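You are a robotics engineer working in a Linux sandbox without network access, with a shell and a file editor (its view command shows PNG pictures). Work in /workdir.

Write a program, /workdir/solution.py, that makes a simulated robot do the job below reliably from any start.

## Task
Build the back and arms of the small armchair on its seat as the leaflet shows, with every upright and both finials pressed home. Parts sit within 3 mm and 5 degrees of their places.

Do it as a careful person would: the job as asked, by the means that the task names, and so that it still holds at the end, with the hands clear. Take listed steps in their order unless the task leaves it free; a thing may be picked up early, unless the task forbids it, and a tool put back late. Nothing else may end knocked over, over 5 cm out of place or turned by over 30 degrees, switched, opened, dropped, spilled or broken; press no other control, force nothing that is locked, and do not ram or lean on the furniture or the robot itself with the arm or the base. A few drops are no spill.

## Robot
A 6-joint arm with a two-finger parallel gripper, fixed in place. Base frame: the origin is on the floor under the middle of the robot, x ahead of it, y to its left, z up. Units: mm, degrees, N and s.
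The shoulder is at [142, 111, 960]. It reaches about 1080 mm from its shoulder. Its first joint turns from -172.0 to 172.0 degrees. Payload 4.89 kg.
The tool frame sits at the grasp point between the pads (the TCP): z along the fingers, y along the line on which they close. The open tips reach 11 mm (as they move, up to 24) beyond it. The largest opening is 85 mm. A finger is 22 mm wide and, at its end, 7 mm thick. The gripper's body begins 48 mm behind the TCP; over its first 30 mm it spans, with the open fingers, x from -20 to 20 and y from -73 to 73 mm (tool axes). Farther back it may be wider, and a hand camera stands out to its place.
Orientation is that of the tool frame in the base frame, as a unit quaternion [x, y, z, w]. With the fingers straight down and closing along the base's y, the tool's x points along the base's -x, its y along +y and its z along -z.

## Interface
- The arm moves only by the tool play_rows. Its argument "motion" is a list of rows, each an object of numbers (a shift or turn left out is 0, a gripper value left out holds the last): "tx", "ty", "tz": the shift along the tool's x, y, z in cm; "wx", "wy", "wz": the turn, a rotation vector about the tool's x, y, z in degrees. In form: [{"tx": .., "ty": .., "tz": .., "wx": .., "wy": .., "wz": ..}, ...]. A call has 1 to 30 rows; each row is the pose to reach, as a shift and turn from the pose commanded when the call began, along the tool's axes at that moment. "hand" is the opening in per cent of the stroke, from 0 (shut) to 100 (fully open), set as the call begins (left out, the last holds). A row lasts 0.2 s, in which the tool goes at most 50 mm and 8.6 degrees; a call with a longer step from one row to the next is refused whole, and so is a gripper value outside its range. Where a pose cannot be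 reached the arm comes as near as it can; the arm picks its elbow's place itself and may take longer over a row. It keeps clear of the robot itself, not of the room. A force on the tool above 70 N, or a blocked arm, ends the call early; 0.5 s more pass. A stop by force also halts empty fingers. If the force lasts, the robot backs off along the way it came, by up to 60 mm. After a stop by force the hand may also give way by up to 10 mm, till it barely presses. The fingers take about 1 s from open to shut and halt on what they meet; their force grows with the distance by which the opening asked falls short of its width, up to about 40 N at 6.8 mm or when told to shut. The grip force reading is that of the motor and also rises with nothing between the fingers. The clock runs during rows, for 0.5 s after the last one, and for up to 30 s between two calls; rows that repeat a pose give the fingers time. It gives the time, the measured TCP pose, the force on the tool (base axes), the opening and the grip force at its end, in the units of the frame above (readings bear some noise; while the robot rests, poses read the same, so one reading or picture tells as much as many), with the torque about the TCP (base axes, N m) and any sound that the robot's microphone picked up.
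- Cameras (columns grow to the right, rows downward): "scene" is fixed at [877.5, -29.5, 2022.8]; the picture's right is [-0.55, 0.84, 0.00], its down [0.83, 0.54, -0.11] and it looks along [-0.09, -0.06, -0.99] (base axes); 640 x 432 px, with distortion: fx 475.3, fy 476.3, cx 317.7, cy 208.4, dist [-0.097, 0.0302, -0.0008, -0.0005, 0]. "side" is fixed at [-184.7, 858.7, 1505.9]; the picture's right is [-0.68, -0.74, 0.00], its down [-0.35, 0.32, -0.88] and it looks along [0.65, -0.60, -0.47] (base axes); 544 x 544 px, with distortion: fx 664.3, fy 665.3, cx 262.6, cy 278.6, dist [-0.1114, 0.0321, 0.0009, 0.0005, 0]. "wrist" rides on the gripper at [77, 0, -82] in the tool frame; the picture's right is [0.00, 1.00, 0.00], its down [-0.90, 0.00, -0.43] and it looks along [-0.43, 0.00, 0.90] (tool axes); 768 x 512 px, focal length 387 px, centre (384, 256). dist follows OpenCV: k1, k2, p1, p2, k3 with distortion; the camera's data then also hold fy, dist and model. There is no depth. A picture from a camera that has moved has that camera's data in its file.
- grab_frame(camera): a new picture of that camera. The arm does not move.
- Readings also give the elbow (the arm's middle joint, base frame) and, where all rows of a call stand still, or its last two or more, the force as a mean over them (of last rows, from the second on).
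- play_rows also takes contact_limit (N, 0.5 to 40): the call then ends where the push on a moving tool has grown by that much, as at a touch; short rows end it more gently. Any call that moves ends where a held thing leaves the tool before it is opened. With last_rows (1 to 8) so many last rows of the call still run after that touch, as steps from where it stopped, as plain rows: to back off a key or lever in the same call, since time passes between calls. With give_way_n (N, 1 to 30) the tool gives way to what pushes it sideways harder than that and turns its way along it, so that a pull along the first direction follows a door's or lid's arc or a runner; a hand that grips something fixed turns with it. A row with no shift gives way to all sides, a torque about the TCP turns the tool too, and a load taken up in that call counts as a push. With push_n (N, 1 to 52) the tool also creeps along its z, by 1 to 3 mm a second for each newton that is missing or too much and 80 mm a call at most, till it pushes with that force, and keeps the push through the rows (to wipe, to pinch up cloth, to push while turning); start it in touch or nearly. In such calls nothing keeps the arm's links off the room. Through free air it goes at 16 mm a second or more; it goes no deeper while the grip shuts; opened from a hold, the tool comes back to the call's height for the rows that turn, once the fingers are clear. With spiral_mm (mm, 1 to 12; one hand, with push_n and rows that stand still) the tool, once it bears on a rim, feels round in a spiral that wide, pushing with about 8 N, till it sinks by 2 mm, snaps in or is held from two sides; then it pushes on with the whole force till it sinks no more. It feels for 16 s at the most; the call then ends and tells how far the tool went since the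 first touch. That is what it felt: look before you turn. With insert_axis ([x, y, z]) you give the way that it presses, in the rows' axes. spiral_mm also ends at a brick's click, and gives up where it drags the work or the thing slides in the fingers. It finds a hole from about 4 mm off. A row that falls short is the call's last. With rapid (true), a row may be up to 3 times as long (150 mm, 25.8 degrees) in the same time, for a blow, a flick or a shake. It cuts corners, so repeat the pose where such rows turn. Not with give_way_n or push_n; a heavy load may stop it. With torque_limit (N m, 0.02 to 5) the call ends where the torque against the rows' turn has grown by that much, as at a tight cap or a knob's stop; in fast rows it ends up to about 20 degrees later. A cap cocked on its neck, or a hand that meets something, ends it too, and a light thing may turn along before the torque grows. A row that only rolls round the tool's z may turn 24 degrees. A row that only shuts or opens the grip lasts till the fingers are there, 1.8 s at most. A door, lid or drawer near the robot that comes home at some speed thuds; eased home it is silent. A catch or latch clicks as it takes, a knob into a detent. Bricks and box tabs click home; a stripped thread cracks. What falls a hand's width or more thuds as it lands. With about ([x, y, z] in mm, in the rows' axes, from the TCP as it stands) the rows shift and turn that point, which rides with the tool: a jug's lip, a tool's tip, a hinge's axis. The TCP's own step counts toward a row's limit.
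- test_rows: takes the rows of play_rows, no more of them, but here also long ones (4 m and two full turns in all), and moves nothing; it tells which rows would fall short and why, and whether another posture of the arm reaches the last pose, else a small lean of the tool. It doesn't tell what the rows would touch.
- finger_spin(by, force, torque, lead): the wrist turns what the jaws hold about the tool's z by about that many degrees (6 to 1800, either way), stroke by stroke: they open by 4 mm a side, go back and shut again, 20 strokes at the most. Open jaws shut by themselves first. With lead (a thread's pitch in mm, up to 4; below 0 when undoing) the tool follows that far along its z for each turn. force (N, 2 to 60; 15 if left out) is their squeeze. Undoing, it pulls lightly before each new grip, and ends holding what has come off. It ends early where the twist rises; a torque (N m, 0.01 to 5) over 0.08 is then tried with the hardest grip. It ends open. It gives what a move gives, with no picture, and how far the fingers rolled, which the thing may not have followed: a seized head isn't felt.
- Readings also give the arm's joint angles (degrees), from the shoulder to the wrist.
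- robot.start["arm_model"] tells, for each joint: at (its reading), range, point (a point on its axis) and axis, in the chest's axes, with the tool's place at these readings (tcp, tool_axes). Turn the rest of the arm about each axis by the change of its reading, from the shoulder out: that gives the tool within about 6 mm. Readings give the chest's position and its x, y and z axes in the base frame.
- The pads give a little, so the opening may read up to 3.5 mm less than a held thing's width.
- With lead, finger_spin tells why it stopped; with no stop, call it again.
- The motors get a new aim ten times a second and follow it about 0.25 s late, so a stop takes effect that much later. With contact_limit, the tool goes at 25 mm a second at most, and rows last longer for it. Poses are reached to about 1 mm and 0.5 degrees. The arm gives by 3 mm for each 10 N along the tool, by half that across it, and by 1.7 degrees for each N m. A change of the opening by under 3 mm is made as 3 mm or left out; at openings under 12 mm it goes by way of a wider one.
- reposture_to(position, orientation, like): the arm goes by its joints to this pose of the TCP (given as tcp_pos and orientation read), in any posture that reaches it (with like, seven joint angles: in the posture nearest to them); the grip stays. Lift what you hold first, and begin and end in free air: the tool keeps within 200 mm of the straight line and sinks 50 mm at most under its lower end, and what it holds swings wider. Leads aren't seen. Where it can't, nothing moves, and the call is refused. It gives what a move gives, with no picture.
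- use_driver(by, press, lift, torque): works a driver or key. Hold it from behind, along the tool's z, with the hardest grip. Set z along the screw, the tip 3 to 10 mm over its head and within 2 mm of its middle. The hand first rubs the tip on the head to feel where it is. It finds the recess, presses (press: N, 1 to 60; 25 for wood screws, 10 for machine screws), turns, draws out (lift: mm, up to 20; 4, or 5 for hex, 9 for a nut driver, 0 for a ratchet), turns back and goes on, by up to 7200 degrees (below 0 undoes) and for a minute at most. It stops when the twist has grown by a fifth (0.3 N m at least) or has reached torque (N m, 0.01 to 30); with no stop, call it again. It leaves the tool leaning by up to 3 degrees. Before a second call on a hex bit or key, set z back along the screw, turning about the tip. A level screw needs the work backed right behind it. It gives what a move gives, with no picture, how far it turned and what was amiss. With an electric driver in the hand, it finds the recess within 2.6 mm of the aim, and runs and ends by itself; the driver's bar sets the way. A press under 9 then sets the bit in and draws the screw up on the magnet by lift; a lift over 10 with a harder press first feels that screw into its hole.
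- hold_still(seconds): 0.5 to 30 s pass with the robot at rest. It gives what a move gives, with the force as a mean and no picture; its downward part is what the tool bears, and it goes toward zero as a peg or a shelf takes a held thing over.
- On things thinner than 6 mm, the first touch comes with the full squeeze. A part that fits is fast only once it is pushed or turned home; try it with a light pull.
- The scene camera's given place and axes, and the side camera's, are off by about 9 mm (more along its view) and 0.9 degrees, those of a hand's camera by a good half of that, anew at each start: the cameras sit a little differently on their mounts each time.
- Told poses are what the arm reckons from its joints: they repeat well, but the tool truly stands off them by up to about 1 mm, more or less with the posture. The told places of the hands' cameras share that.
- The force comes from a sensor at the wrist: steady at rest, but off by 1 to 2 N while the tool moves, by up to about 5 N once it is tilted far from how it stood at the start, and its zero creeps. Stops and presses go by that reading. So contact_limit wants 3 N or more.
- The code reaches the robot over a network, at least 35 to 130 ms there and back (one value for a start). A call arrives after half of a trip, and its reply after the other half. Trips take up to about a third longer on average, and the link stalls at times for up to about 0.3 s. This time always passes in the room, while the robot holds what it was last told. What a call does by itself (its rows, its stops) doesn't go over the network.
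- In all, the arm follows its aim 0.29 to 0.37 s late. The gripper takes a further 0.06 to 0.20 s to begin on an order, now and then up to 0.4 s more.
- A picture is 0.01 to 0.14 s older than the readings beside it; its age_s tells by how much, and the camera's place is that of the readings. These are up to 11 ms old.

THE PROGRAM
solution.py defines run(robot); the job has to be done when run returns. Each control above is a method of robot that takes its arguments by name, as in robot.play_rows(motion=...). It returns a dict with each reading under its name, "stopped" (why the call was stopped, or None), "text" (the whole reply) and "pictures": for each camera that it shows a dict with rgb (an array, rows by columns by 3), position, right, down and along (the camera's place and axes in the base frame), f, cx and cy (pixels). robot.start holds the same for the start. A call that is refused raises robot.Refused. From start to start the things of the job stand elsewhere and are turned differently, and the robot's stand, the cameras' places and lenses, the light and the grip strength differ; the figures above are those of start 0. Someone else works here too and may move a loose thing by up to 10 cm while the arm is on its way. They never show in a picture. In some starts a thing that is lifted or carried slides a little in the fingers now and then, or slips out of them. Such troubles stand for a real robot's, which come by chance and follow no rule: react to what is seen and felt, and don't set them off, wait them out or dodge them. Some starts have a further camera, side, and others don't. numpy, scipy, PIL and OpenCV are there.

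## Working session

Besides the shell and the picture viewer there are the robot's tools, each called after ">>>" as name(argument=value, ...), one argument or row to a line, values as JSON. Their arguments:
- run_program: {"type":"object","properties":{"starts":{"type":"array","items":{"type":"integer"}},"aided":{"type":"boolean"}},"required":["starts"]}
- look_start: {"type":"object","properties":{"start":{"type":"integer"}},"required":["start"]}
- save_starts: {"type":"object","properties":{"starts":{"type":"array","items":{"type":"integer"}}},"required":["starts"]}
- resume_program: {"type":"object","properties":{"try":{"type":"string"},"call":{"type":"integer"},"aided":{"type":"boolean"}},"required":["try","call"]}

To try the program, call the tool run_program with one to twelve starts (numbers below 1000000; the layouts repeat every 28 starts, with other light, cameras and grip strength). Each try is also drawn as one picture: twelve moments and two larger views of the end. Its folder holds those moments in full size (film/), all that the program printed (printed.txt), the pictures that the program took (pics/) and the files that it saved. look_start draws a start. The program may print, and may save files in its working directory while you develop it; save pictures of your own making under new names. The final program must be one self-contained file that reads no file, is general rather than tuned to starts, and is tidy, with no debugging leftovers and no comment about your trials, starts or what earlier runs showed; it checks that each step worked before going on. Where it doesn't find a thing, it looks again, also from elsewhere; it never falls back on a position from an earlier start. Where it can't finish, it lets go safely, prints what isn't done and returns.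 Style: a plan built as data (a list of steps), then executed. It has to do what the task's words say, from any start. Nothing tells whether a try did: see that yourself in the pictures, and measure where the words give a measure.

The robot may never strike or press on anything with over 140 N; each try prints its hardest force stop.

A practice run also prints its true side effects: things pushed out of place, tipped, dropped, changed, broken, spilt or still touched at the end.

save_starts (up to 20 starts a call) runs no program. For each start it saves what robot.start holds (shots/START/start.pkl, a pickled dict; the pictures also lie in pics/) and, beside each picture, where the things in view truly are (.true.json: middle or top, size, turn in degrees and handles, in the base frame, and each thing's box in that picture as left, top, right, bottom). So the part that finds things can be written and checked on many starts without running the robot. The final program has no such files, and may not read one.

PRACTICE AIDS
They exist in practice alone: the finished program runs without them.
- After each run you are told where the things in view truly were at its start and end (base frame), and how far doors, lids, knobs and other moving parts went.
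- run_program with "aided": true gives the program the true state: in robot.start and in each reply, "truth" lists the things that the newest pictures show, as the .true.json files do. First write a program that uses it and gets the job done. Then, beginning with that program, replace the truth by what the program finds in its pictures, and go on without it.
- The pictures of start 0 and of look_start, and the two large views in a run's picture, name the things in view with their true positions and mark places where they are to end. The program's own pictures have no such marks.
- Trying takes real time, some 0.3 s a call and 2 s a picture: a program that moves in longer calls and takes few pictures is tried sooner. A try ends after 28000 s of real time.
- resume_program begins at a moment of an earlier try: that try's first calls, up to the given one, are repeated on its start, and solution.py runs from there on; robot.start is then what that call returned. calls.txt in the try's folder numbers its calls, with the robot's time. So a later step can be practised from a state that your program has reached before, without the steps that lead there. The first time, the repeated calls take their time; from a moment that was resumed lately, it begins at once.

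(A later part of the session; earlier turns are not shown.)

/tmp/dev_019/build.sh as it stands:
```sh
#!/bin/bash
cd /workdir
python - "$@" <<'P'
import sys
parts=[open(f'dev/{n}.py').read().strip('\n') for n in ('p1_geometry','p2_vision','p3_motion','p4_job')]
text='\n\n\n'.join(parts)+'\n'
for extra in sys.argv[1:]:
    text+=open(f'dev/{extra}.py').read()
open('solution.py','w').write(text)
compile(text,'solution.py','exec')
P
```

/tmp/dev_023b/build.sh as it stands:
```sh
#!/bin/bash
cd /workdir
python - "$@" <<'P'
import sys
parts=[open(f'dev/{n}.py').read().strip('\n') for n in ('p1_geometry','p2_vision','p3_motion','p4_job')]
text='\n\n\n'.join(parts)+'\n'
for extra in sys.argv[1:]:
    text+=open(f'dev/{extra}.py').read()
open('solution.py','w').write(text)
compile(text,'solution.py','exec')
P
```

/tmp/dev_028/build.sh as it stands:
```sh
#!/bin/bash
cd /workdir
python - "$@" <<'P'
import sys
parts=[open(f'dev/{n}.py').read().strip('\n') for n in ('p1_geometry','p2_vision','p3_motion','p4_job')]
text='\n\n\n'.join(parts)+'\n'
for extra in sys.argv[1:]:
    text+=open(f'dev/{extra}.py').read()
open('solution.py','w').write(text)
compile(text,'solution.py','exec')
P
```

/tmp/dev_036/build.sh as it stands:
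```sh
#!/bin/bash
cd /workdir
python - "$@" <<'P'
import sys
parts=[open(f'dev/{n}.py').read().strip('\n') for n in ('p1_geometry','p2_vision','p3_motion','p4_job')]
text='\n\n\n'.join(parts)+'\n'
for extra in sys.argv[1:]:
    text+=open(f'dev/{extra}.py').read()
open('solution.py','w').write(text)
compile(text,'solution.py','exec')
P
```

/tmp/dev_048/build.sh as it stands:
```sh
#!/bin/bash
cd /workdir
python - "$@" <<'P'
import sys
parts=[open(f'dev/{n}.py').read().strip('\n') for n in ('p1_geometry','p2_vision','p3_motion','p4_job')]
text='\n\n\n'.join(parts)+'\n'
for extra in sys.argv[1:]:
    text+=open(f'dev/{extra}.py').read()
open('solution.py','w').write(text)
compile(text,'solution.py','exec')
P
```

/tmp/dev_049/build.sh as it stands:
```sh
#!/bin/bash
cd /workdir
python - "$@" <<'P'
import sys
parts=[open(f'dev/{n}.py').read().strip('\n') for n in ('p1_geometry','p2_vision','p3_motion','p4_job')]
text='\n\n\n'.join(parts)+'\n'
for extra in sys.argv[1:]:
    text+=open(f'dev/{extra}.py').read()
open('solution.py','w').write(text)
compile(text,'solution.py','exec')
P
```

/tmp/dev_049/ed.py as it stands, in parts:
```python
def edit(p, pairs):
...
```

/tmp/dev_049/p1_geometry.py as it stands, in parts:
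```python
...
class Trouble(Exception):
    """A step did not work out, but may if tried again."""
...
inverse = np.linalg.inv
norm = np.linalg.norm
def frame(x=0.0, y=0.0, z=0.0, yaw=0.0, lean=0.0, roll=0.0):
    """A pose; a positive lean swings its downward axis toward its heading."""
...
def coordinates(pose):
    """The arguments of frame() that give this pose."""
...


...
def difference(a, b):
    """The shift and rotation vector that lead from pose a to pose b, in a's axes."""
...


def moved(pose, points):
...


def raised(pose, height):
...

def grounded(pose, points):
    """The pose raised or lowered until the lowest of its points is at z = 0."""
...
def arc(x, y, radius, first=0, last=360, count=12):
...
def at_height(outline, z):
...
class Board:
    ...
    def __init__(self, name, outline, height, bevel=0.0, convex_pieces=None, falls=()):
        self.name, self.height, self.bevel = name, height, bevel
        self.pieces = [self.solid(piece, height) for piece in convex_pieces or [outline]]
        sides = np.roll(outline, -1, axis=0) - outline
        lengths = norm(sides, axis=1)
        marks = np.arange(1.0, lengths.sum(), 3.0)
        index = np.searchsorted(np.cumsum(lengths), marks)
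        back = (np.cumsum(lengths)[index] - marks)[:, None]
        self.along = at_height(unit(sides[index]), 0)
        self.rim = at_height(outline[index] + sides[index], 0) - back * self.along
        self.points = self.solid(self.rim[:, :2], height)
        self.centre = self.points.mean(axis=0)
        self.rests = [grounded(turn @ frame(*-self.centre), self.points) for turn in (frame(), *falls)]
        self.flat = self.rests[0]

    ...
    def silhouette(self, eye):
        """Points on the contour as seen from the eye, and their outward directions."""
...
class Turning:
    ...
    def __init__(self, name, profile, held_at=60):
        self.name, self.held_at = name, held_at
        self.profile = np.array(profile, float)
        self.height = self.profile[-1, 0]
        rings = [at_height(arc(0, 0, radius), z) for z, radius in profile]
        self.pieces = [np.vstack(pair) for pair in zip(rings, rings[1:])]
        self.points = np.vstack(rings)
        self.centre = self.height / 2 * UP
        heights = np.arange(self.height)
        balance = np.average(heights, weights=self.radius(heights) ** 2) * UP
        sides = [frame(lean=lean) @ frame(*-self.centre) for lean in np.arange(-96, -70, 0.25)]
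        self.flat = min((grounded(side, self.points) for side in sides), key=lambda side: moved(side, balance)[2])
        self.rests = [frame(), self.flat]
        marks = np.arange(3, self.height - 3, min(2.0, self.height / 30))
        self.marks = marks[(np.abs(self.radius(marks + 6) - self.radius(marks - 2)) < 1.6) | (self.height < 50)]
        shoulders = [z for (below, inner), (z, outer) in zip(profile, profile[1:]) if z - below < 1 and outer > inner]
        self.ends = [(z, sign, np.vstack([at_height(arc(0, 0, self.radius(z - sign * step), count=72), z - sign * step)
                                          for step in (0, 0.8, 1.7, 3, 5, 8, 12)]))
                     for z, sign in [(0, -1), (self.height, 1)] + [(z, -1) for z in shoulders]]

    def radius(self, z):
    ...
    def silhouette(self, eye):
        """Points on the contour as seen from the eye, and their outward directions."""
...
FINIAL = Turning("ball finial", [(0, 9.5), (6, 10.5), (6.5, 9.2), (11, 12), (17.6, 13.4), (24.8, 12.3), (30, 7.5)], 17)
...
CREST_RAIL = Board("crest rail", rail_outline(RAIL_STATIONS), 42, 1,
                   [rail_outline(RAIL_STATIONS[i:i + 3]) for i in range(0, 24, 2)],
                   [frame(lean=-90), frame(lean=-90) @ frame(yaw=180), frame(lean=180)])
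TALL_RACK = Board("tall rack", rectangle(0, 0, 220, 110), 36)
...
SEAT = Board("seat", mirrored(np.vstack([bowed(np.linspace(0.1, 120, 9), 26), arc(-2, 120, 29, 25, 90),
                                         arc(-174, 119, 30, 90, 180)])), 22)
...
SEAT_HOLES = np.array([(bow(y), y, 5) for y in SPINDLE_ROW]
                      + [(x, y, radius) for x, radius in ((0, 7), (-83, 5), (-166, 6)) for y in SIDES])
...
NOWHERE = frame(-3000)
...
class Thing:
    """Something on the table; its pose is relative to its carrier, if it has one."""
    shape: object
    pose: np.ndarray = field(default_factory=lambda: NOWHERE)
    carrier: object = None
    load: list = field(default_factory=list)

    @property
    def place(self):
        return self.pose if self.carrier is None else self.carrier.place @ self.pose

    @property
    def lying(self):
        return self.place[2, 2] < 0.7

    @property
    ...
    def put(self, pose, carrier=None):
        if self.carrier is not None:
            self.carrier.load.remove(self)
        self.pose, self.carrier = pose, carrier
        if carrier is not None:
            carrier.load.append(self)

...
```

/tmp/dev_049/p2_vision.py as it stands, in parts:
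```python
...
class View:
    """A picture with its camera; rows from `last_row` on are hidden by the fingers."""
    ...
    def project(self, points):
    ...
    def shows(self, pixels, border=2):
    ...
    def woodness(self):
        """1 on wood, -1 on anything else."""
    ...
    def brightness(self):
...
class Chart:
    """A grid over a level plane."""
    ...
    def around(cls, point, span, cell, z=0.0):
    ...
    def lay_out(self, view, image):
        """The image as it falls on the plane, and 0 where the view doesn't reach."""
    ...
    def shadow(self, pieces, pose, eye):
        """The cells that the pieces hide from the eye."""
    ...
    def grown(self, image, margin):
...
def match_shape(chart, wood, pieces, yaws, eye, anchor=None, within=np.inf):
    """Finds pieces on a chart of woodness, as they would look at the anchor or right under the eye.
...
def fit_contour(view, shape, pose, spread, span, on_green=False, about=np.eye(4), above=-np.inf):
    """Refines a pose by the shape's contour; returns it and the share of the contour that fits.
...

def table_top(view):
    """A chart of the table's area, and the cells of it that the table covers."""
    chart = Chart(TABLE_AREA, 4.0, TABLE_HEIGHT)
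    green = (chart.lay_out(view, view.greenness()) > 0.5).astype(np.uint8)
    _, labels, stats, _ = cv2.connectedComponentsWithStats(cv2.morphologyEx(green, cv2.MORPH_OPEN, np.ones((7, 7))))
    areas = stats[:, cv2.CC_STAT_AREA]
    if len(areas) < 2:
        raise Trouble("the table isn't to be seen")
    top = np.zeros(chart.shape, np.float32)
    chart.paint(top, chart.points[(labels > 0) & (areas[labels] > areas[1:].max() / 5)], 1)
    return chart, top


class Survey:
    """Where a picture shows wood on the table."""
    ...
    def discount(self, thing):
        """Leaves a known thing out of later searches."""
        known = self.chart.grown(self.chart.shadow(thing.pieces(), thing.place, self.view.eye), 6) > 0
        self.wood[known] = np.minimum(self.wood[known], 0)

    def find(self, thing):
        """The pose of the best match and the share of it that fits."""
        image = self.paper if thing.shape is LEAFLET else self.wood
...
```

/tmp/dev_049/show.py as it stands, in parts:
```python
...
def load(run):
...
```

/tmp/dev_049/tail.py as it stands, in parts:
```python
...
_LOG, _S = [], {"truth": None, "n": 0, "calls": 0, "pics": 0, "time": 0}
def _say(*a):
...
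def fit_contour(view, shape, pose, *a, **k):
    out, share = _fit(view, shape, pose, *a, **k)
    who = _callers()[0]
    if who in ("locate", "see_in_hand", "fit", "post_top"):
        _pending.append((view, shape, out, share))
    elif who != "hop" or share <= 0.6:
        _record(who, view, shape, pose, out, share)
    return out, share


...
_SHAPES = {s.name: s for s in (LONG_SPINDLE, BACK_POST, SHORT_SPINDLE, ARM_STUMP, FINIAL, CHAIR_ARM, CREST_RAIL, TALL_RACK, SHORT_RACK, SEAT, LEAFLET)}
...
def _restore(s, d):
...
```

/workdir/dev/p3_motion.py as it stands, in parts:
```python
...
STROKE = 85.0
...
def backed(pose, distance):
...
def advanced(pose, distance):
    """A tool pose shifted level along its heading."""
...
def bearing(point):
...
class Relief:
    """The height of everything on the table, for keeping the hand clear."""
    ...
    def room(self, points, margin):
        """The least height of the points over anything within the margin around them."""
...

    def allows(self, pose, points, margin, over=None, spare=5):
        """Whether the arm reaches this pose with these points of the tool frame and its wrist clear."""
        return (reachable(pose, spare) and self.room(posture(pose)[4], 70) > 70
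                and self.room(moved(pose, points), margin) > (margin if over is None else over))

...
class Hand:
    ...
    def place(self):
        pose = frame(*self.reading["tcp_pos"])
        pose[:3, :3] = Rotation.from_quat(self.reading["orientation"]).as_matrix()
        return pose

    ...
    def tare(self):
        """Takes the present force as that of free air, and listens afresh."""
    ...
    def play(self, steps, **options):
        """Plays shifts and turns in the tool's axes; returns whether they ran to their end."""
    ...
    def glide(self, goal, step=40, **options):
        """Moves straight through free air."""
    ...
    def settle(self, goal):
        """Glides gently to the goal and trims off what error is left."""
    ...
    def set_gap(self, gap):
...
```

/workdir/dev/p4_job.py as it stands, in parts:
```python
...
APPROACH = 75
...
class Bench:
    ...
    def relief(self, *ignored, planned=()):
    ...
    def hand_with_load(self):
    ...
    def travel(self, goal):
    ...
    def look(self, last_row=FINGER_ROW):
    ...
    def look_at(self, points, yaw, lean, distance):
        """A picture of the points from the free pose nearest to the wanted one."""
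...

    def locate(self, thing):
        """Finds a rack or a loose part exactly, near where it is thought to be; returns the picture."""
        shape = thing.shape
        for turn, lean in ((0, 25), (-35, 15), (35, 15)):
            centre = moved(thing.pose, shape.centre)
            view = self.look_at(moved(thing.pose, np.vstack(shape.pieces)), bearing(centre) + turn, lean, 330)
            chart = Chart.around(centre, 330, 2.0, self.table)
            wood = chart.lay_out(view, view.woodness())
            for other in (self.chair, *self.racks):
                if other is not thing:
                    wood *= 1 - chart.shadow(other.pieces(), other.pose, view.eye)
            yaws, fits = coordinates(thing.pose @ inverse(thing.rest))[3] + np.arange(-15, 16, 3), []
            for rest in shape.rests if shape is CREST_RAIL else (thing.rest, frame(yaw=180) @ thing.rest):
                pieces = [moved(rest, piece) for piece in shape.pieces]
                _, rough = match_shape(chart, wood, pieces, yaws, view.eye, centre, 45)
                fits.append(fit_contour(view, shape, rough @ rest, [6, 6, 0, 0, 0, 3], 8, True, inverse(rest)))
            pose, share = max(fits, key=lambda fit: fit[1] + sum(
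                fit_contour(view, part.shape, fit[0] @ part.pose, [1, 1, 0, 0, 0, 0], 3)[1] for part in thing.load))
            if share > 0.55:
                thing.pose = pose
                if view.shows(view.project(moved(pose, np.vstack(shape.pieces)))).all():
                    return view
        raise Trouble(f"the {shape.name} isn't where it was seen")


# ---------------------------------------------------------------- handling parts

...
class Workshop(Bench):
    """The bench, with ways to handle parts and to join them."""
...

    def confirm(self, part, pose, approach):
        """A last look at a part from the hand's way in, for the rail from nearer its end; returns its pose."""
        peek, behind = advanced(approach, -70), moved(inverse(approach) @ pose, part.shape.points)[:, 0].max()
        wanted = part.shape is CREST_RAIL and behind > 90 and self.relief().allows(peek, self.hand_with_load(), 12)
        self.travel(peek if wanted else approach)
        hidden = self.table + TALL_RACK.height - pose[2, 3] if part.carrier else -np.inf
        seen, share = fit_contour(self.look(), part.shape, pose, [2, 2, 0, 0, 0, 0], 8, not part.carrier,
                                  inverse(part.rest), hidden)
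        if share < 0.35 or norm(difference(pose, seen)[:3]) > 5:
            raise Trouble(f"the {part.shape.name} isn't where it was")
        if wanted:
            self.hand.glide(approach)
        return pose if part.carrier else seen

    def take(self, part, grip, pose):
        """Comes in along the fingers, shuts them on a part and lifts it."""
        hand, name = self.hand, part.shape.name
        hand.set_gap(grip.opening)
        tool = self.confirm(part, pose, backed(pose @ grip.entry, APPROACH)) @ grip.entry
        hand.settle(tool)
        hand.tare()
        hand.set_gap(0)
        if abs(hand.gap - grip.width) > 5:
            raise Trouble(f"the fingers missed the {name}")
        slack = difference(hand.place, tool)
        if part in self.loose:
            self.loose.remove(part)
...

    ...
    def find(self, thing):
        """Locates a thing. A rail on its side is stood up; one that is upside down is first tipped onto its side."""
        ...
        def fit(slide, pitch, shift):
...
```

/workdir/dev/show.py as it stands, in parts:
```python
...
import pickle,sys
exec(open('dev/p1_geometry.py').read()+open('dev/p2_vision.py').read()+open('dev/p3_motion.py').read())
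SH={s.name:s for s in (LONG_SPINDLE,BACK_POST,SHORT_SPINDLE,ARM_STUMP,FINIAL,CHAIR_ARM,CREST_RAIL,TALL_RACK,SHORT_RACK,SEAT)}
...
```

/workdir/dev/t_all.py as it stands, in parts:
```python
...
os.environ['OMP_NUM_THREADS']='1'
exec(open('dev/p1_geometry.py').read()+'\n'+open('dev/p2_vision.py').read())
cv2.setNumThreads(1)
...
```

View /workdir/pics/show.png

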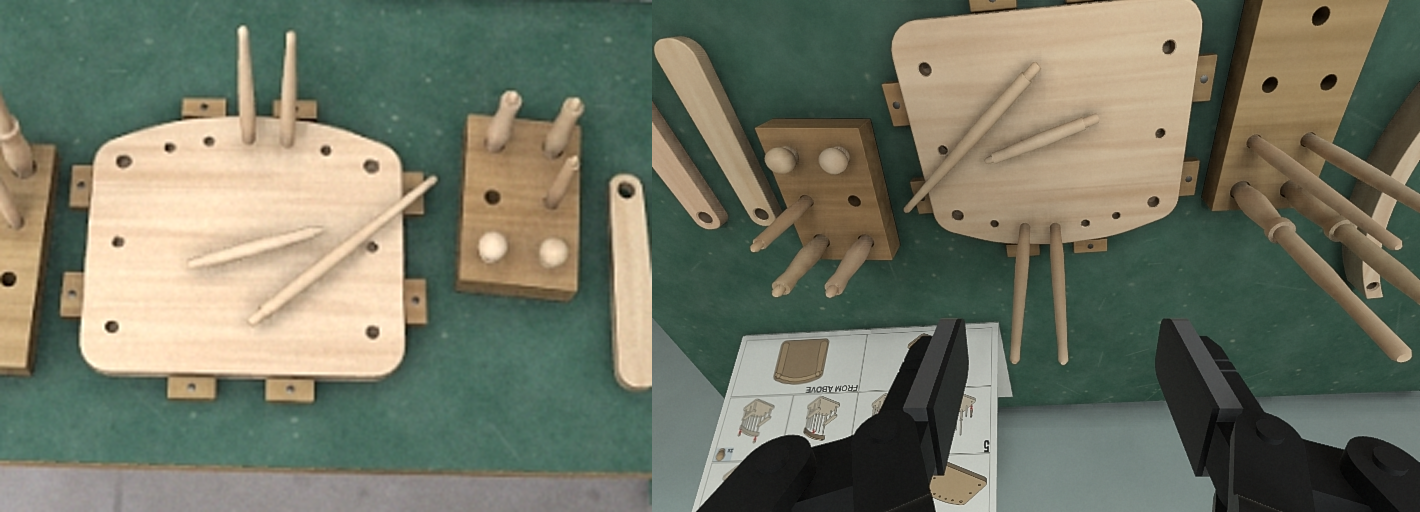

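```bash
cd /workdir; python - <<'E'
import sys; sys.path.insert(0,'dev')
from ed import edit
edit('dev/p1_geometry.py',[
("        self.centre = self.points.mean(axis=0)\n","        self.centre = self.balance = self.points.mean(axis=0)\n"),
("""        self.points = np.vstack(rings)
""","""        self.points = np.vstack(rings + [at_height(arc(0, 0, self.radius(z)), z) for z in range(8, int(self.height), 8)])
"""),
("        balance = np.average(heights,","        self.balance = np.average(heights,"),
("""        self.flat = min((grounded(side, self.points) for side in sides), key=lambda side: moved(side, balance)[2])
""","""        self.flat = min((grounded(side, self.points) for side in sides), key=lambda side: moved(side, self.balance)[2])
"""),
('''    """Something on the table; its pose is relative to its carrier, if it has one."""''',
 '''    """Something on the table, or propped on other things; its pose is relative to its carrier, if it has one."""'''),
("    load: list = field(default_factory=list)\n","    load: list = field(default_factory=list)\n    propped: bool = False\n"),
("        self.pose, self.carrier = pose, carrier\n","        self.pose, self.carrier, self.propped = pose, carrier, False\n"),
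])
edit('dev/p2_vision.py',[
("def table_top(view):",'''def marks_on_seat(view, chart, chair):
    """1 where a fallen part darkens the seat's top with its flanks and shadow, -1 on the rest of it, 0 elsewhere."""
    top = chart.shadow([at_height(SEAT.rim[:, :2], SEAT.height)], chair.pose, view.eye)
    holes = [at_height(arc(*hole), SEAT.height) for hole in SEAT_HOLES]
    hidden = chart.shadow(holes + chair.pieces()[len(SEAT.pieces):], chair.pose, view.eye)
    light = chart.lay_out(view, view.brightness())
    bare = 1 - chart.grown(np.maximum.reduce([1 - top, hidden, np.float32(light == 0)]), 6)
    ground = -chart.grown(-chart.grown(light, 24), 24)
    dark = np.clip((0.86 - light / (ground + 1)) / 0.05, -1, 1)
    return bare * -chart.grown(-chart.grown(np.where(bare > 0, dark, -1), 12), 14)


def table_top(view):'''),
("""        self.wood[known] = np.minimum(self.wood[known], 0)
""","""        self.wood[known] = np.minimum(self.wood[known], 0)
        if thing.shape is SEAT:
            self.wood += marks_on_seat(self.view, self.chart, thing)
"""),
])
edit('dev/p3_motion.py',[
("    def allows(self, pose,",'''    def bedded(self, shape, pose):
        """A part's pose, tipped lengthwise and raised until it rests on whatever lies under it."""
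        x, y, _ = pose[:3, np.argmax(np.ptp(shape.points, axis=0))]
        pivot = frame(*moved(pose, shape.balance), np.degrees(np.arctan2(y, x)))
        tipped = (pivot @ frame(lean=lean) @ inverse(pivot) @ pose for lean in np.arange(-30, 30.1, 0.5))
        return min((raised(pose, -self.room(moved(pose, shape.points), 0)) for pose in tipped),
                   key=lambda pose: moved(pose, shape.balance)[2])

    def allows(self, pose,'''),
])
edit('dev/p4_job.py',[
(("    def locate(self, thing):","# ---------------------------------------------------------------- handling"),
'''    def candidates(self, thing, view):
        """Poses near its own that a thing may have in a picture, each with its share and whether it is propped."""
        shape, centre = thing.shape, moved(thing.pose, thing.shape.centre)
        others = [other for other in (self.chair, *self.racks) if other is not thing]
        chart = Chart.around(centre, 330, 2.0, self.table)
        wood = chart.lay_out(view, view.woodness())
        for other in others:
            wood *= 1 - chart.shadow(other.pieces(), other.pose, view.eye)
        wood += marks_on_seat(view, chart, self.chair)
        ground = Relief(self.table, others + [part for part in self.loose if part is not thing])
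        yaws = coordinates(thing.pose @ inverse(thing.rest))[3] + np.arange(-15, 16, 3)
        for rest in shape.rests if shape is CREST_RAIL else (thing.rest, frame(yaw=180) @ thing.rest):
            for propped in (False, True):
                pieces = [moved(rest, piece) for piece in shape.pieces]
                _, rough = match_shape(chart, wood, pieces, yaws, view.eye, centre, 45)
                yield *fit_contour(view, shape, rough @ rest, [6, 6, 0, 0, 0, 3], 8, not propped, inverse(rest)), propped
                level, rest = rest, inverse(rough) @ ground.bedded(shape, rough @ rest)
                if thing in self.racks or moved(rest - level, shape.balance)[2] < 3:
                    break

    def locate(self, thing):
        """Finds a rack or a loose part exactly, near where it is thought to be; returns the picture."""
        corners = np.vstack(thing.shape.pieces)
        for turn, lean in ((0, 25), (-35, 15), (35, 15)):
            yaw = bearing(moved(thing.pose, thing.shape.centre)) + turn
            view = self.look_at(moved(thing.pose, corners), yaw, lean, 330)
            pose, share, propped = max(self.candidates(thing, view), key=lambda fit: fit[1] + sum(
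                fit_contour(view, part.shape, fit[0] @ part.pose, [1, 1, 0, 0, 0, 0], 3)[1] for part in thing.load))
            if share > 0.55:
                thing.pose, thing.propped = pose, propped
                if view.shows(view.project(moved(pose, corners))).all():
                    return view
        raise Trouble(f"the {thing.shape.name} isn't where it was seen")


'''),
(("    def confirm(self, part, pose, approach):","        slack = difference"),
'''    def confirm(self, part, pose, least):
        """Checks by a picture that a part is still at a pose; returns that pose refined, and the share that fits."""
        hidden = self.table + TALL_RACK.height - pose[2, 3] if part.carrier else -np.inf
        seen, share = fit_contour(self.look(), part.shape, pose, [2, 2, 0, 0, 0, 0], 8,
                                  not (part.carrier or part.propped), inverse(part.rest), hidden)
        if share < least or norm(difference(pose, seen)[:3]) > 5:
            raise Trouble(f"the {part.shape.name} isn't where it was")
        return pose if part.carrier else seen, share

    def come_to(self, part, grip, pose):
        """Brings the open fingers to a part, with a look at it on the way; returns the tool's goal.

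        The rail is looked at from nearer its end. A board is looked at once more, as a shift along it can't be felt.
        """
        approach = backed(pose @ grip.entry, APPROACH)
        peek, behind = advanced(approach, -70), moved(inverse(approach) @ pose, part.shape.points)[:, 0].max()
        wanted = part.shape is CREST_RAIL and behind > 90 and self.relief().allows(peek, self.hand_with_load(), 12)
        self.travel(peek if wanted else approach)
        pose, share = self.confirm(part, pose, 0.35)
        if wanted:
            self.hand.glide(approach)
        self.hand.settle(pose @ grip.entry)
        if isinstance(part.shape, Board):
            self.confirm(part, pose, 0.85 * share)
        return pose @ grip.entry

    def take(self, part, grip, pose):
        """Shuts the fingers on a part and lifts it."""
        hand, name = self.hand, part.shape.name
        hand.set_gap(grip.opening)
        tool = self.come_to(part, grip, pose)
        hand.tare()
        hand.set_gap(0)
        if abs(hand.gap - grip.width) > 5:
            hand.set_gap(grip.opening)
            raise Trouble(f"the fingers missed the {name}")
'''),
])
edit('dev/tail.py',[('("locate", "see_in_hand"','("locate", "candidates", "see_in_hand"')])
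E
dev/build.sh tail res; cat > dev/t_seat.py <<'E'
"""t_seat.py RUN SCENE WRIST NAME"""
import sys,json; sys.path.insert(0,'/workdir'); import numpy as np,cv2
import solution as S
from solution import *
def pic(f):
    p=json.load(open(f+'.json')); p['rgb']=cv2.imread(f+'.png')[...,::-1]; return p
run,sc,wr=sys.argv[1:4]
class R: start={'tcp_pos':[0,0,0],'orientation':[0,1,0,0]}
s=Workshop(R); S._restore(s,S._STATE); S._S['shop']=s
v=View(pic(f'runs/{run}/pics/{sc}_scene')); v.pose=s.scene_error@v.told
sv=Survey(v,*table_top(v))
for t in (s.chair,*s.racks,*s.loose): sv.discount(t)
w=View(pic(f'runs/{run}/pics/{wr}_wrist'),288); w.pose=w.told@s.mount
img=w.rgb[...,::-1].astype(np.uint8).copy()
for n in sys.argv[4:]:
    t=Thing(S._SHAPES[n],NOWHERE@S._SHAPES[n].flat); t.pose,sh=sv.find(t); s.loose.append(t); 
    c=list(s.candidates(t,w))
    for p,sh,pr in c: print('   ',moved(p,t.shape.centre),coordinates(p@inverse(t.rest))[3:],round(sh,2),pr)
    t.pose=max(c,key=lambda f:f[1])[0]; sv.discount(t)
    for q in w.project(moved(t.pose,t.shape.silhouette(moved(inverse(t.pose),w.eye))[0]))[::2]: cv2.circle(img,tuple(map(int,q)),0,(0,0,255),-1)
ch=Chart.around(moved(s.chair.pose,(-80,0,0)),256,2.0,s.table)
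a=cv2.resize(marks_on_seat(v,ch,s.chair),(300,300)); b=cv2.resize(marks_on_seat(w,ch,s.chair),(300,300))
g=cv2.cvtColor((np.hstack([a,b])*127+128).astype(np.uint8),cv2.COLOR_GRAY2BGR)
cv2.imwrite('pics/show.png',np.hstack([g,img[:300]]))
E
python dev/t_seat.py 050_start91 242 244 "long spindle" "short spindle"
```

```text
[155] find long spindle [ 746.1  -51.9  749.1  130.   -88.8 -180. ] 0.54 
    [ 821.  -154.3  747. ] [-49.4  -0.    0. ] 0.33 False
    [ 810.7 -145.5  769. ] [-49.3  -0.    0. ] 0.96 True
    [ 815.1 -145.9  747. ] [130.  -0.   0.] 0.21 False
    [ 807.  -142.3  769. ] [129.5  -0.    0. ] 0.74 True
[155] find short spindle [804.5   5.  748.8 100.  -88.8 180. ] 0.68 
    [816.7 -64.  747.7] [-73.  -0.   0.] 0.19 False
    [810.1 -61.1 769.7] [-72.7  -0.    0. ] 0.95 True
    [815.9 -63.2 747.7] [105.8  -0.    0. ] 0.16 False
    [810.1 -60.7 769.7] [106.7  -0.    0. ] 0.86 True
```

View /workdir/pics/show.png

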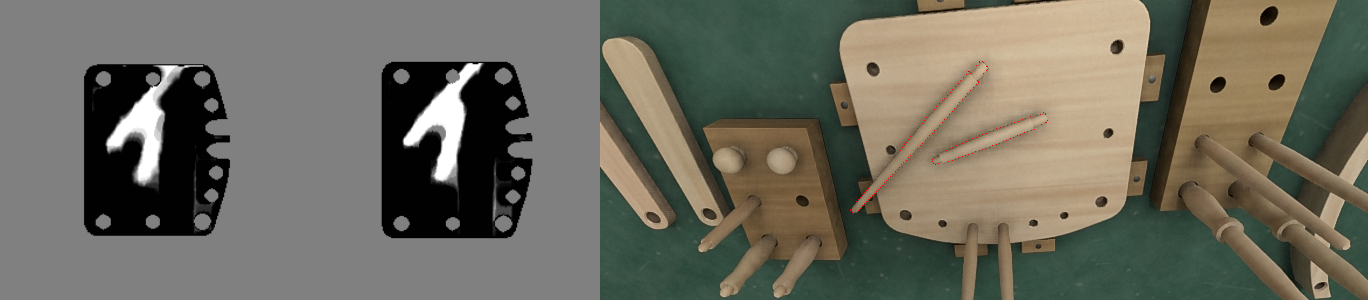

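```bash
cd /workdir; cat dev/t_survey.py | head -30; seq 0 27 | xargs -P2 -n7 python dev/mock.py > /tmp/mock_new.txt; grep -oE '\(-1[0-9]+,-?0,-?[0-9]+,0\)(/[0-9]+)?' /tmp/mock_new.txt | sort | uniq -c; grep -c '<' /tmp/mock_old.txt /tmp/mock_new.txt; for f in /tmp/mock_old.txt /tmp/mock_new.txt; do grep -o -- '->' $f | wc -l; grep -o DRAG $f | wc -l; grep -oE 't=[0-9]+/[0-9]+' $f | tr '\n' ' '; done
```

```text
import pickle,json,time,sys
exec(open('dev/p1_geometry.py').read()+'\n'+open('dev/p2_vision.py').read())
np.set_printoptions(suppress=True,linewidth=200)
tiles=[]
for i in map(int,sys.argv[1:]):
    d=pickle.load(open(f'shots/{i}/start.pkl','rb')); v=View(d['pictures']['scene'])
    t0=time.time(); chart,top=table_top(v); s=Survey(v,chart,top); img=np.array(d['pictures']['scene']['rgb']).copy(); out=[]
    def draw(pieces,pose,c):
        for p in pieces:
            cv2.polylines(img,[cv2.convexHull(v.project(moved(pose,p)).astype(np.int32))],True,c,1)
    for shape in (SEAT,TALL_RACK,SHORT_RACK,LEAFLET,CHAIR_ARM,CHAIR_ARM,CREST_RAIL):
        t=stocked_rack(shape) if shape in STOCK else Thing(shape)
        t.pose,share=s.find(t); s.discount(t); draw(shape.pieces,t.pose,(0,0,255) if shape is LEAFLET else (255,0,0)); out.append(f'{coordinates(t.pose)[3]:.0f}/{share:.2f}')
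    cv2.polylines(img,[cv2.convexHull(v.project(chart.points[top>0]).astype(np.int32))],True,(255,255,0),1)
    print(i,*out,round(time.time()-t0,1))
    cv2.putText(img,str(i),(5,25),0,0.9,(255,255,0),2)
    tiles.append(cv2.resize(img,(400,270),interpolation=cv2.INTER_AREA))
while len(tiles)%4: tiles.append(tiles[0]*0)
cv2.imwrite('pics/survey.png',np.vstack([np.hstack(tiles[k:k+4]) for k in range(0,len(tiles),4)])[...,::-1])
      3 (-111,0,-15,0)/12
     38 (-115,0,-0,0)/12
      5 (-117,0,10,0)/12
      2 (-120,0,20,0)/12
      1 (-128,0,-0,0)/12
      1 (-130,0,10,0)/12
/tmp/mock_old.txt:0
/tmp/mock_new.txt:0
11
6
t=27/10 t=16/4 t=57/41 t=20/3 t=16/3 t=12/2 t=16/3 t=32/15 t=20/7 t=12/2 t=18/2 t=15/2 t=19/5 t=16/3 t=15/2 t=37/23 t=16/4 t=21/7 t=13/2 t=14/3 t=13/2 t=15/2 t=12/2 t=14/3 t=12/2 11
6
t=21/9 t=15/3 t=44/29 t=16/2 t=13/2 t=15/2 t=12/2 t=21/6 t=36/17 t=20/6 t=20/3 t=20/6 t=22/3 t=21/2 t=21/4 t=53/32 t=21/4 t=21/3 t=36/17 t=22/3 t=19/4 t=15/2 t=16/2 t=14/3 t=22/5 
```

```bash
cd /workdir; cat > dev/x_toss.py <<'E'

_hopt, _TOSS = Workshop.hop, {"rng": np.random.default_rng(), "seen": set(), "at": {}}
def _hopx(self, goal):
    part, rng = self.held, _TOSS["rng"]
    if part not in _TOSS["at"]:
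        _TOSS["at"][part] = rng.uniform(0.25, 1) * norm(self.hand.place[:2, 3] - moved(self.chair.place, (-60, 0, 0))[:2]) if rng.random() < 0.6 and part.shape is not FINIAL else np.inf
    step = norm(goal[:2, 3] - self.hand.place[:2, 3])
    _TOSS["at"][part] -= step
    if _TOSS["at"][part] < 0:
        _TOSS["at"][part] = np.inf
        way = difference(self.hand.place, goal)
        _say("INJECT", part.shape.name, self.hand.place[:3, 3])
        self.hand.play([way * k / 6 for k in range(1, 7)], hand=float(100 * (self.hand.gap + 8) / STROKE))
        self.hand.play(np.zeros((10, 6)))
        return False
    return _hopt(self, goal)
Workshop.hop = _hopx
_FROM, _UNTIL, _STATE = 0, 12, None
E
dev/build.sh tail x_toss
```

```text
(no output)
```

>>> run_program(
  starts=[111,112,113,114,115,116],
  aided=true,
)

```text
start 111: the program ran to its end; ended at 1441 s after 693 calls; force stops 0; side effects: none; picture: runs/051_start111/film.png
truly, at the start (base frame, mm): chair arm middle [791.0, -320.0, 749.0], turned -98.0 degrees; chair arm middle [746.0, -444.0, 749.0], turned -76.0 degrees; curved crest rail middle [742.0, 455.0, 761.0], turned 173.0 degrees; back post middle [738.0, 348.0, 883.0], turned -77.0 degrees; back post middle [751.0, 294.0, 883.0], turned -77.0 degrees; long spindle middle [683.0, 336.0, 863.0], turned -77.0 degrees; long spindle middle [696.0, 281.0, 863.0], turned -77.0 degrees; long spindle middle [629.0, 323.0, 863.0], turned -77.0 degrees; long spindle middle [642.0, 268.0, 863.0], turned -77.0 degrees; long spindle middle [581.0, 283.0, 863.0], turned -77.0 degrees; arm stump middle [844.0, -182.0, 814.0], turned -93.0 degrees; arm stump middle [842.0, -238.0, 814.0], turned -93.0 degrees; short spindle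 middle [788.0, -179.0, 814.0], turned -93.0 degrees; short spindle middle [786.0, -235.0, 814.0], turned -93.0 degrees; ball finial middle [732.0, -177.0, 791.0], turned -93.0 degrees; ball finial middle [730.0, -232.0, 791.0], turned -93.0 degrees
truly, at the end (base frame, mm): chair arm middle [791.0, -320.0, 749.0], turned -98.0 degrees; chair arm middle [746.0, -444.0, 749.0], turned -76.0 degrees; curved crest rail middle [742.0, 455.0, 761.0], turned 173.0 degrees; back post middle [799.0, 169.0, 882.0], turned -94.0 degrees; back post middle [801.0, -71.0, 882.0], turned -116.0 degrees; long spindle middle [813.0, 125.0, 861.0], turned -101.0 degrees; long spindle middle [814.0, -27.0, 861.0], turned -45.0 degrees; long spindle middle [822.0, 87.0, 861.0], turned -105.0 degrees; long spindle middle [822.0, 11.0, 861.0], turned -36.0 degrees; long spindle middle [825.0, 49.0, 862.0], turned -72.0 degrees; arm stump middle [844.0, -182.0, 814.0], turned -93.0 degrees; arm stump middle [842.0, -238.0, 814.0], turned -93.0 degrees; short spindle middle [796.0, -133.0, 748.0], turned 89.0 degrees; short spindle middle [786.0, -235.0, 814.0], turned -93.0 degrees; ball finial middle [732.0, -177.0, 791.0], turned -93.0 degrees; ball finial middle [730.0, -232.0, 791.0], turned -93.0 degrees
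w 179.3 true-fit [-1.2 -1.6 -0.7] yaw 89.0 tilt 91
[692] TROUBLE the short spindle is out of reach in drag<fetch<press_in<carry_out
Stopped, as the short spindle is out of reach. Not done: press in short spindle, press in short spindle, press in arm stump, press in arm stump, put on chair arm, put on chair arm, put on crest rail, press on finial, press on finial.
.                                                                                                                                                                                                                                                                                                                                                                                                                                                                                                                                                                                                                                                                                                                            
.                                                                                                                                                                                                                                                                                                                                                                                                                                                                                                                                                                                                                                                                                                                            
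.                                                                                                                                                                                                                                                                                                                                                                                                                                                                                                                                                                                                                                                                                                                            
calls 693 real 1160 cpu 228

start 112: the program ran to its end; ended at 1095 s after 503 calls; force stops 0; side effects: armchair spindle1 on the floor; picture: runs/051_start112/film.png
truly, at the start (base frame, mm): chair arm middle [840.0, -426.0, 749.0], turned -90.0 degrees; chair arm middle [857.0, -582.0, 749.0], turned -28.0 degrees; curved crest rail middle [788.0, 427.0, 761.0], turned 154.0 degrees; back post middle [856.0, 288.0, 883.0], turned -83.0 degrees; back post middle [863.0, 232.0, 883.0], turned -83.0 degrees; long spindle middle [801.0, 281.0, 863.0], turned -83.0 degrees; long spindle middle [807.0, 225.0, 863.0], turned -83.0 degrees; long spindle middle [745.0, 275.0, 863.0], turned -83.0 degrees; long spindle middle [751.0, 219.0, 863.0], turned -83.0 degrees; long spindle middle [693.0, 240.0, 863.0], turned -83.0 degrees; arm stump middle [846.0, -279.0, 814.0], turned -96.0 degrees; arm stump middle [840.0, -335.0, 814.0], turned -96.0 degrees; short spindle middle [790.0, -274.0, 814.0], turned -96.0 degrees; short spindle middle [784.0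, -330.0, 814.0], turned -96.0 degrees; ball finial middle [734.0, -268.0, 791.0], turned -96.0 degrees; ball finial middle [729.0, -324.0, 791.0], turned -96.0 degrees
truly, at the end (base frame, mm): chair arm middle [840.0, -426.0, 749.0], turned -90.0 degrees; chair arm middle [857.0, -582.0, 749.0], turned -28.0 degrees; curved crest rail middle [788.0, 427.0, 761.0], turned 154.0 degrees; back post middle [856.0, 287.0, 883.0], turned -83.0 degrees; back post middle [863.0, 232.0, 883.0], turned -83.0 degrees; long spindle middle [814.0, 577.0, 7.0], turned -26.0 degrees; long spindle middle [916.0, -126.0, 861.0], turned -105.0 degrees; long spindle middle [922.0, -12.0, 861.0], turned -112.0 degrees; long spindle middle [923.0, -87.0, 861.0], turned -66.0 degrees; long spindle middle [925.0, -50.0, 861.0], turned -78.0 degrees; arm stump middle [846.0, -279.0, 814.0], turned -96.0 degrees; arm stump middle [840.0, -335.0, 814.0], turned -96.0 degrees; short spindle middle [790.0, -274.0, 814.0], turned -96.0 degrees; short spindle middle [784.0, -330.0, 814.0], turned -96.0 degrees; ball finial middle [734.0, -268.0, 791.0], turned -96.0 degrees; ball finial middle [729.0, -324.0, 791.0], turned -96.0 degrees
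E the long spindle isn't where it was in confirm<come_to<take<fetch
Stopped, as the long spindle isn't where it was. Not done: press in long spindle, press in back post, press in back post, press in short spindle, press in short spindle, press in arm stump, press in arm stump, put on chair arm, put on chair arm, put on crest rail, press on finial, press on finial.
.                                                                                                                                                                                                                                                                                                                                                                                                                                                                                                                                                                                                                                                                                                                            
.                                                                                                                                                                                                                                                                                                                                                                                                                                                                                                                                                                                                                                                                                                                            
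.                                                                                                                                                                                                                                                                                                                                                                                                                                                                                                                                                                                                                                                                                                                            
calls 503 real 883 cpu 155

start 113: the program ran to its end; ended at 424 s after 146 calls; force stops 0; side effects: none; picture: runs/051_start113/film.png
truly, at the start (base frame, mm): chair arm middle [766.0, -422.0, 749.0], turned -92.0 degrees; chair arm middle [838.0, -585.0, 749.0], turned -172.0 degrees; curved crest rail middle [778.0, 379.0, 761.0], turned -14.0 degrees; back post middle [796.0, 220.0, 883.0], turned -99.0 degrees; back post middle [787.0, 165.0, 883.0], turned -99.0 degrees; long spindle middle [741.0, 229.0, 863.0], turned -99.0 degrees; long spindle middle [732.0, 174.0, 863.0], turned -99.0 degrees; long spindle middle [686.0, 238.0, 863.0], turned -99.0 degrees; long spindle middle [677.0, 183.0, 863.0], turned -99.0 degrees; long spindle middle [626.0, 219.0, 863.0], turned -99.0 degrees; arm stump middle [872.0, -264.0, 814.0], turned -75.0 degrees; arm stump middle [887.0, -318.0, 814.0], turned -75.0 degrees; short spindle middle [818.0, -278.0, 814.0], turned -75.0 degrees; short spindle middle [833.0, -332.0, 814.0], turned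 -75.0 degrees; ball finial middle [764.0, -293.0, 791.0], turned -75.0 degrees; ball finial middle [779.0, -347.0, 791.0], turned -75.0 degrees
truly, at the end (base frame, mm): chair arm middle [766.0, -422.0, 749.0], turned -92.0 degrees; chair arm middle [838.0, -585.0, 749.0], turned -172.0 degrees; curved crest rail middle [778.0, 379.0, 761.0], turned -14.0 degrees; back post middle [796.0, 220.0, 883.0], turned -99.0 degrees; back post middle [787.0, 165.0, 883.0], turned -99.0 degrees; long spindle middle [741.0, 229.0, 863.0], turned -99.0 degrees; long spindle middle [732.0, 174.0, 863.0], turned -99.0 degrees; long spindle middle [686.0, 238.0, 863.0], turned -99.0 degrees; long spindle middle [676.0, 183.0, 863.0], turned -99.0 degrees; long spindle middle [788.0, 43.0, 769.0], turned -117.0 degrees; arm stump middle [872.0, -264.0, 814.0], turned -75.0 degrees; arm stump middle [887.0, -318.0, 814.0], turned -75.0 degrees; short spindle middle [818.0, -278.0, 814.0], turned -75.0 degrees; short spindle middle [833.0, -332.0, 814.0], turned -75.0 degrees; ball finial middle [764.0, -293.0, 791.0], turned -75.0 degrees; ball finial middle [779.0, -347.0, 791.0], turned -75.0 degrees
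 isn't where it was seen. Not done: press in long spindle, press in long spindle, press in long spindle, press in long spindle, press in long spindle, press in back post, press in back post, press in short spindle, press in short spindle, press in arm stump, press in arm stump, put on chair arm, put on chair arm, put on crest rail, press on finial, press on finial.
.                                                                                                                                                                                                                                                                                                                                                                                                                                                                                                                                                                                                                                                                                                                            
.                                                                                                                                                                                                                                                                                                                                                                                                                                                                                                                                                                                                                                                                                                                            
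.                                                                                                                                                                                                                                                                                                                                                                                                                                                                                                                                                                                                                                                                                                                            
calls 146 real 348 cpu 74

start 114: the program ran to its end; ended at 389 s after 169 calls; force stops 0; side effects: none; picture: runs/051_start114/film.png
truly, at the start (base frame, mm): chair arm middle [787.0, -388.0, 749.0], turned -102.0 degrees; chair arm middle [734.0, -526.0, 749.0], turned -91.0 degrees; curved crest rail middle [887.0, 450.0, 761.0], turned 14.0 degrees; back post middle [838.0, 280.0, 883.0], turned -98.0 degrees; back post middle [831.0, 224.0, 883.0], turned -98.0 degrees; long spindle middle [783.0, 287.0, 863.0], turned -98.0 degrees; long spindle middle [775.0, 232.0, 863.0], turned -98.0 degrees; long spindle middle [727.0, 295.0, 863.0], turned -98.0 degrees; long spindle middle [720.0, 239.0, 863.0], turned -98.0 degrees; long spindle middle [668.0, 275.0, 863.0], turned -98.0 degrees; arm stump middle [785.0, -234.0, 814.0], turned -89.0 degrees; arm stump middle [786.0, -290.0, 814.0], turned -89.0 degrees; short spindle middle [729.0, -235.0, 814.0], turned -89.0 degrees; short spindle middle [730.0, -291.0, 814.0], turned -89.0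 degrees; ball finial middle [673.0, -235.0, 791.0], turned -89.0 degrees; ball finial middle [674.0, -291.0, 791.0], turned -89.0 degrees
truly, at the end (base frame, mm): chair arm middle [787.0, -388.0, 749.0], turned -102.0 degrees; chair arm middle [734.0, -526.0, 749.0], turned -91.0 degrees; curved crest rail middle [887.0, 450.0, 761.0], turned 14.0 degrees; back post middle [838.0, 280.0, 883.0], turned -98.0 degrees; back post middle [831.0, 224.0, 883.0], turned -98.0 degrees; long spindle middle [783.0, 287.0, 863.0], turned -98.0 degrees; long spindle middle [775.0, 232.0, 863.0], turned -98.0 degrees; long spindle middle [727.0, 295.0, 863.0], turned -98.0 degrees; long spindle middle [729.0, 188.0, 753.0], turned 88.0 degrees; long spindle middle [876.0, 0.0, 861.0], turned -135.0 degrees; arm stump middle [785.0, -234.0, 814.0], turned -89.0 degrees; arm stump middle [786.0, -290.0, 814.0], turned -89.0 degrees; short spindle middle [729.0, -235.0, 814.0], turned -89.0 degrees; short spindle middle [730.0, -291.0, 814.0], turned -89.0 degrees; ball finial middle [673.0, -235.0, 791.0], turned -89.0 degrees; ball finial middle [674.0, -291.0, 791.0], turned -89.0 degrees
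ut
Stopped, as the long spindle is out of reach. Not done: press in long spindle, press in long spindle, press in long spindle, press in long spindle, press in back post, press in back post, press in short spindle, press in short spindle, press in arm stump, press in arm stump, put on chair arm, put on chair arm, put on crest rail, press on finial, press on finial.
.                                                                                                                                                                                                                                                                                                                                                                                                                                                                                                                                                                                                                                                                                                                            
.                                                                                                                                                                                                                                                                                                                                                                                                                                                                                                                                                                                                                                                                                                                            
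.                                                                                                                                                                                                                                                                                                                                                                                                                                                                                                                                                                                                                                                                                                                            
calls 169 real 364 cpu 68

start 115: the program ran to its end; ended at 881 s after 402 calls; force stops 0; side effects: none; picture: runs/051_start115/film.png
truly, at the start (base frame, mm): chair arm middle [762.0, -448.0, 749.0], turned -101.0 degrees; chair arm middle [726.0, -608.0, 749.0], turned -71.0 degrees; curved crest rail middle [739.0, 421.0, 761.0], turned -29.0 degrees; back post middle [814.0, 276.0, 883.0], turned -79.0 degrees; back post middle [825.0, 222.0, 883.0], turned -79.0 degrees; long spindle middle [759.0, 266.0, 863.0], turned -79.0 degrees; long spindle middle [770.0, 211.0, 863.0], turned -79.0 degrees; long spindle middle [704.0, 255.0, 863.0], turned -79.0 degrees; long spindle middle [715.0, 200.0, 863.0], turned -79.0 degrees; long spindle middle [655.0, 216.0, 863.0], turned -79.0 degrees; arm stump middle [820.0, -261.0, 814.0], turned -76.0 degrees; arm stump middle [834.0, -315.0, 814.0], turned -76.0 degrees; short spindle middle [766.0, -275.0, 814.0], turned -76.0 degrees; short spindle middle [779.0, -329.0, 814.0], turned -76.0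 degrees; ball finial middle [712.0, -288.0, 791.0], turned -76.0 degrees; ball finial middle [725.0, -342.0, 791.0], turned -76.0 degrees
truly, at the end (base frame, mm): chair arm middle [762.0, -448.0, 749.0], turned -101.0 degrees; chair arm middle [726.0, -608.0, 749.0], turned -71.0 degrees; curved crest rail middle [739.0, 421.0, 761.0], turned -29.0 degrees; back post middle [814.0, 276.0, 883.0], turned -79.0 degrees; back post middle [825.0, 222.0, 883.0], turned -79.0 degrees; long spindle middle [697.0, 135.0, 755.0], turned -100.0 degrees; long spindle middle [763.0, -127.0, 861.0], turned -36.0 degrees; long spindle middle [773.0, -14.0, 861.0], turned -167.0 degrees; long spindle middle [772.0, -88.0, 861.0], turned -45.0 degrees; long spindle middle [775.0, -50.0, 861.0], turned -110.0 degrees; arm stump middle [820.0, -261.0, 814.0], turned -76.0 degrees; arm stump middle [834.0, -315.0, 814.0], turned -76.0 degrees; short spindle middle [766.0, -275.0, 814.0], turned -76.0 degrees; short spindle middle [779.0, -329.0, 814.0], turned -76.0 degrees; ball finial middle [712.0, -288.0, 791.0], turned -76.0 degrees; ball finial middle [725.0, -342.0, 791.0], turned -76.0 degrees
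he long spindle isn't where it was in confirm<come_to<take<relocate
Stopped, as the long spindle isn't where it was. Not done: press in long spindle, press in back post, press in back post, press in short spindle, press in short spindle, press in arm stump, press in arm stump, put on chair arm, put on chair arm, put on crest rail, press on finial, press on finial.
.                                                                                                                                                                                                                                                                                                                                                                                                                                                                                                                                                                                                                                                                                                                            
.                                                                                                                                                                                                                                                                                                                                                                                                                                                                                                                                                                                                                                                                                                                            
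.                                                                                                                                                                                                                                                                                                                                                                                                                                                                                                                                                                                                                                                                                                                            
calls 402 real 742 cpu 126

start 116: the program ran to its end; ended at 768 s after 307 calls; force stops 0; side effects: none; picture: runs/051_start116/film.png
truly, at the start (base frame, mm): chair arm middle [819.0, -434.0, 749.0], turned -90.0 degrees; chair arm middle [790.0, -559.0, 749.0], turned -126.0 degrees; curved crest rail middle [986.0, 66.0, 761.0], turned 93.0 degrees; back post middle [841.0, 228.0, 883.0], turned -92.0 degrees; back post middle [839.0, 172.0, 883.0], turned -92.0 degrees; long spindle middle [785.0, 230.0, 863.0], turned -92.0 degrees; long spindle middle [783.0, 174.0, 863.0], turned -92.0 degrees; long spindle middle [729.0, 232.0, 863.0], turned -92.0 degrees; long spindle middle [727.0, 176.0, 863.0], turned -92.0 degrees; long spindle middle [672.0, 206.0, 863.0], turned -92.0 degrees; arm stump middle [924.0, -286.0, 814.0], turned -92.0 degrees; arm stump middle [922.0, -342.0, 814.0], turned -92.0 degrees; short spindle middle [868.0, -285.0, 814.0], turned -92.0 degrees; short spindle middle [866.0, -341.0, 814.0], turned -92.0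 degrees; ball finial middle [812.0, -283.0, 791.0], turned -92.0 degrees; ball finial middle [811.0, -339.0, 791.0], turned -92.0 degrees
truly, at the end (base frame, mm): chair arm middle [819.0, -434.0, 749.0], turned -90.0 degrees; chair arm middle [790.0, -559.0, 749.0], turned -126.0 degrees; curved crest rail middle [802.0, 316.0, 761.0], turned -7.0 degrees; back post middle [841.0, 228.0, 883.0], turned -92.0 degrees; back post middle [839.0, 172.0, 883.0], turned -92.0 degrees; long spindle middle [785.0, 230.0, 863.0], turned -92.0 degrees; long spindle middle [783.0, 174.0, 863.0], turned -92.0 degrees; long spindle middle [568.0, 176.0, 855.0], turned -84.0 degrees; long spindle middle [873.0, -86.0, 861.0], turned -39.0 degrees; long spindle middle [874.0, -51.0, 861.0], turned -113.0 degrees; arm stump middle [924.0, -286.0, 814.0], turned -92.0 degrees; arm stump middle [922.0, -342.0, 814.0], turned -92.0 degrees; short spindle middle [868.0, -285.0, 814.0], turned -92.0 degrees; short spindle middle [866.0, -341.0, 814.0], turned -92.0 degrees; ball finial middle [812.0, -283.0, 791.0], turned -92.0 degrees; ball finial middle [811.0, -339.0, 791.0], turned -92.0 degrees
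yaw -84.0 tilt 0
Stopped, as the long spindle isn't where it was seen. Not done: press in long spindle, press in long spindle, press in long spindle, press in back post, press in back post, press in short spindle, press in short spindle, press in arm stump, press in arm stump, put on chair arm, put on chair arm, put on crest rail, press on finial, press on finial.
.                                                                                                                                                                                                                                                                                                                                                                                                                                                                                                                                                                                                                                                                                                                            
.                                                                                                                                                                                                                                                                                                                                                                                                                                                                                                                                                                                                                                                                                                                            
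.                                                                                                                                                                                                                                                                                                                                                                                                                                                                                                                                                                                                                                                                                                                            
calls 307 real 649 cpu 128
```

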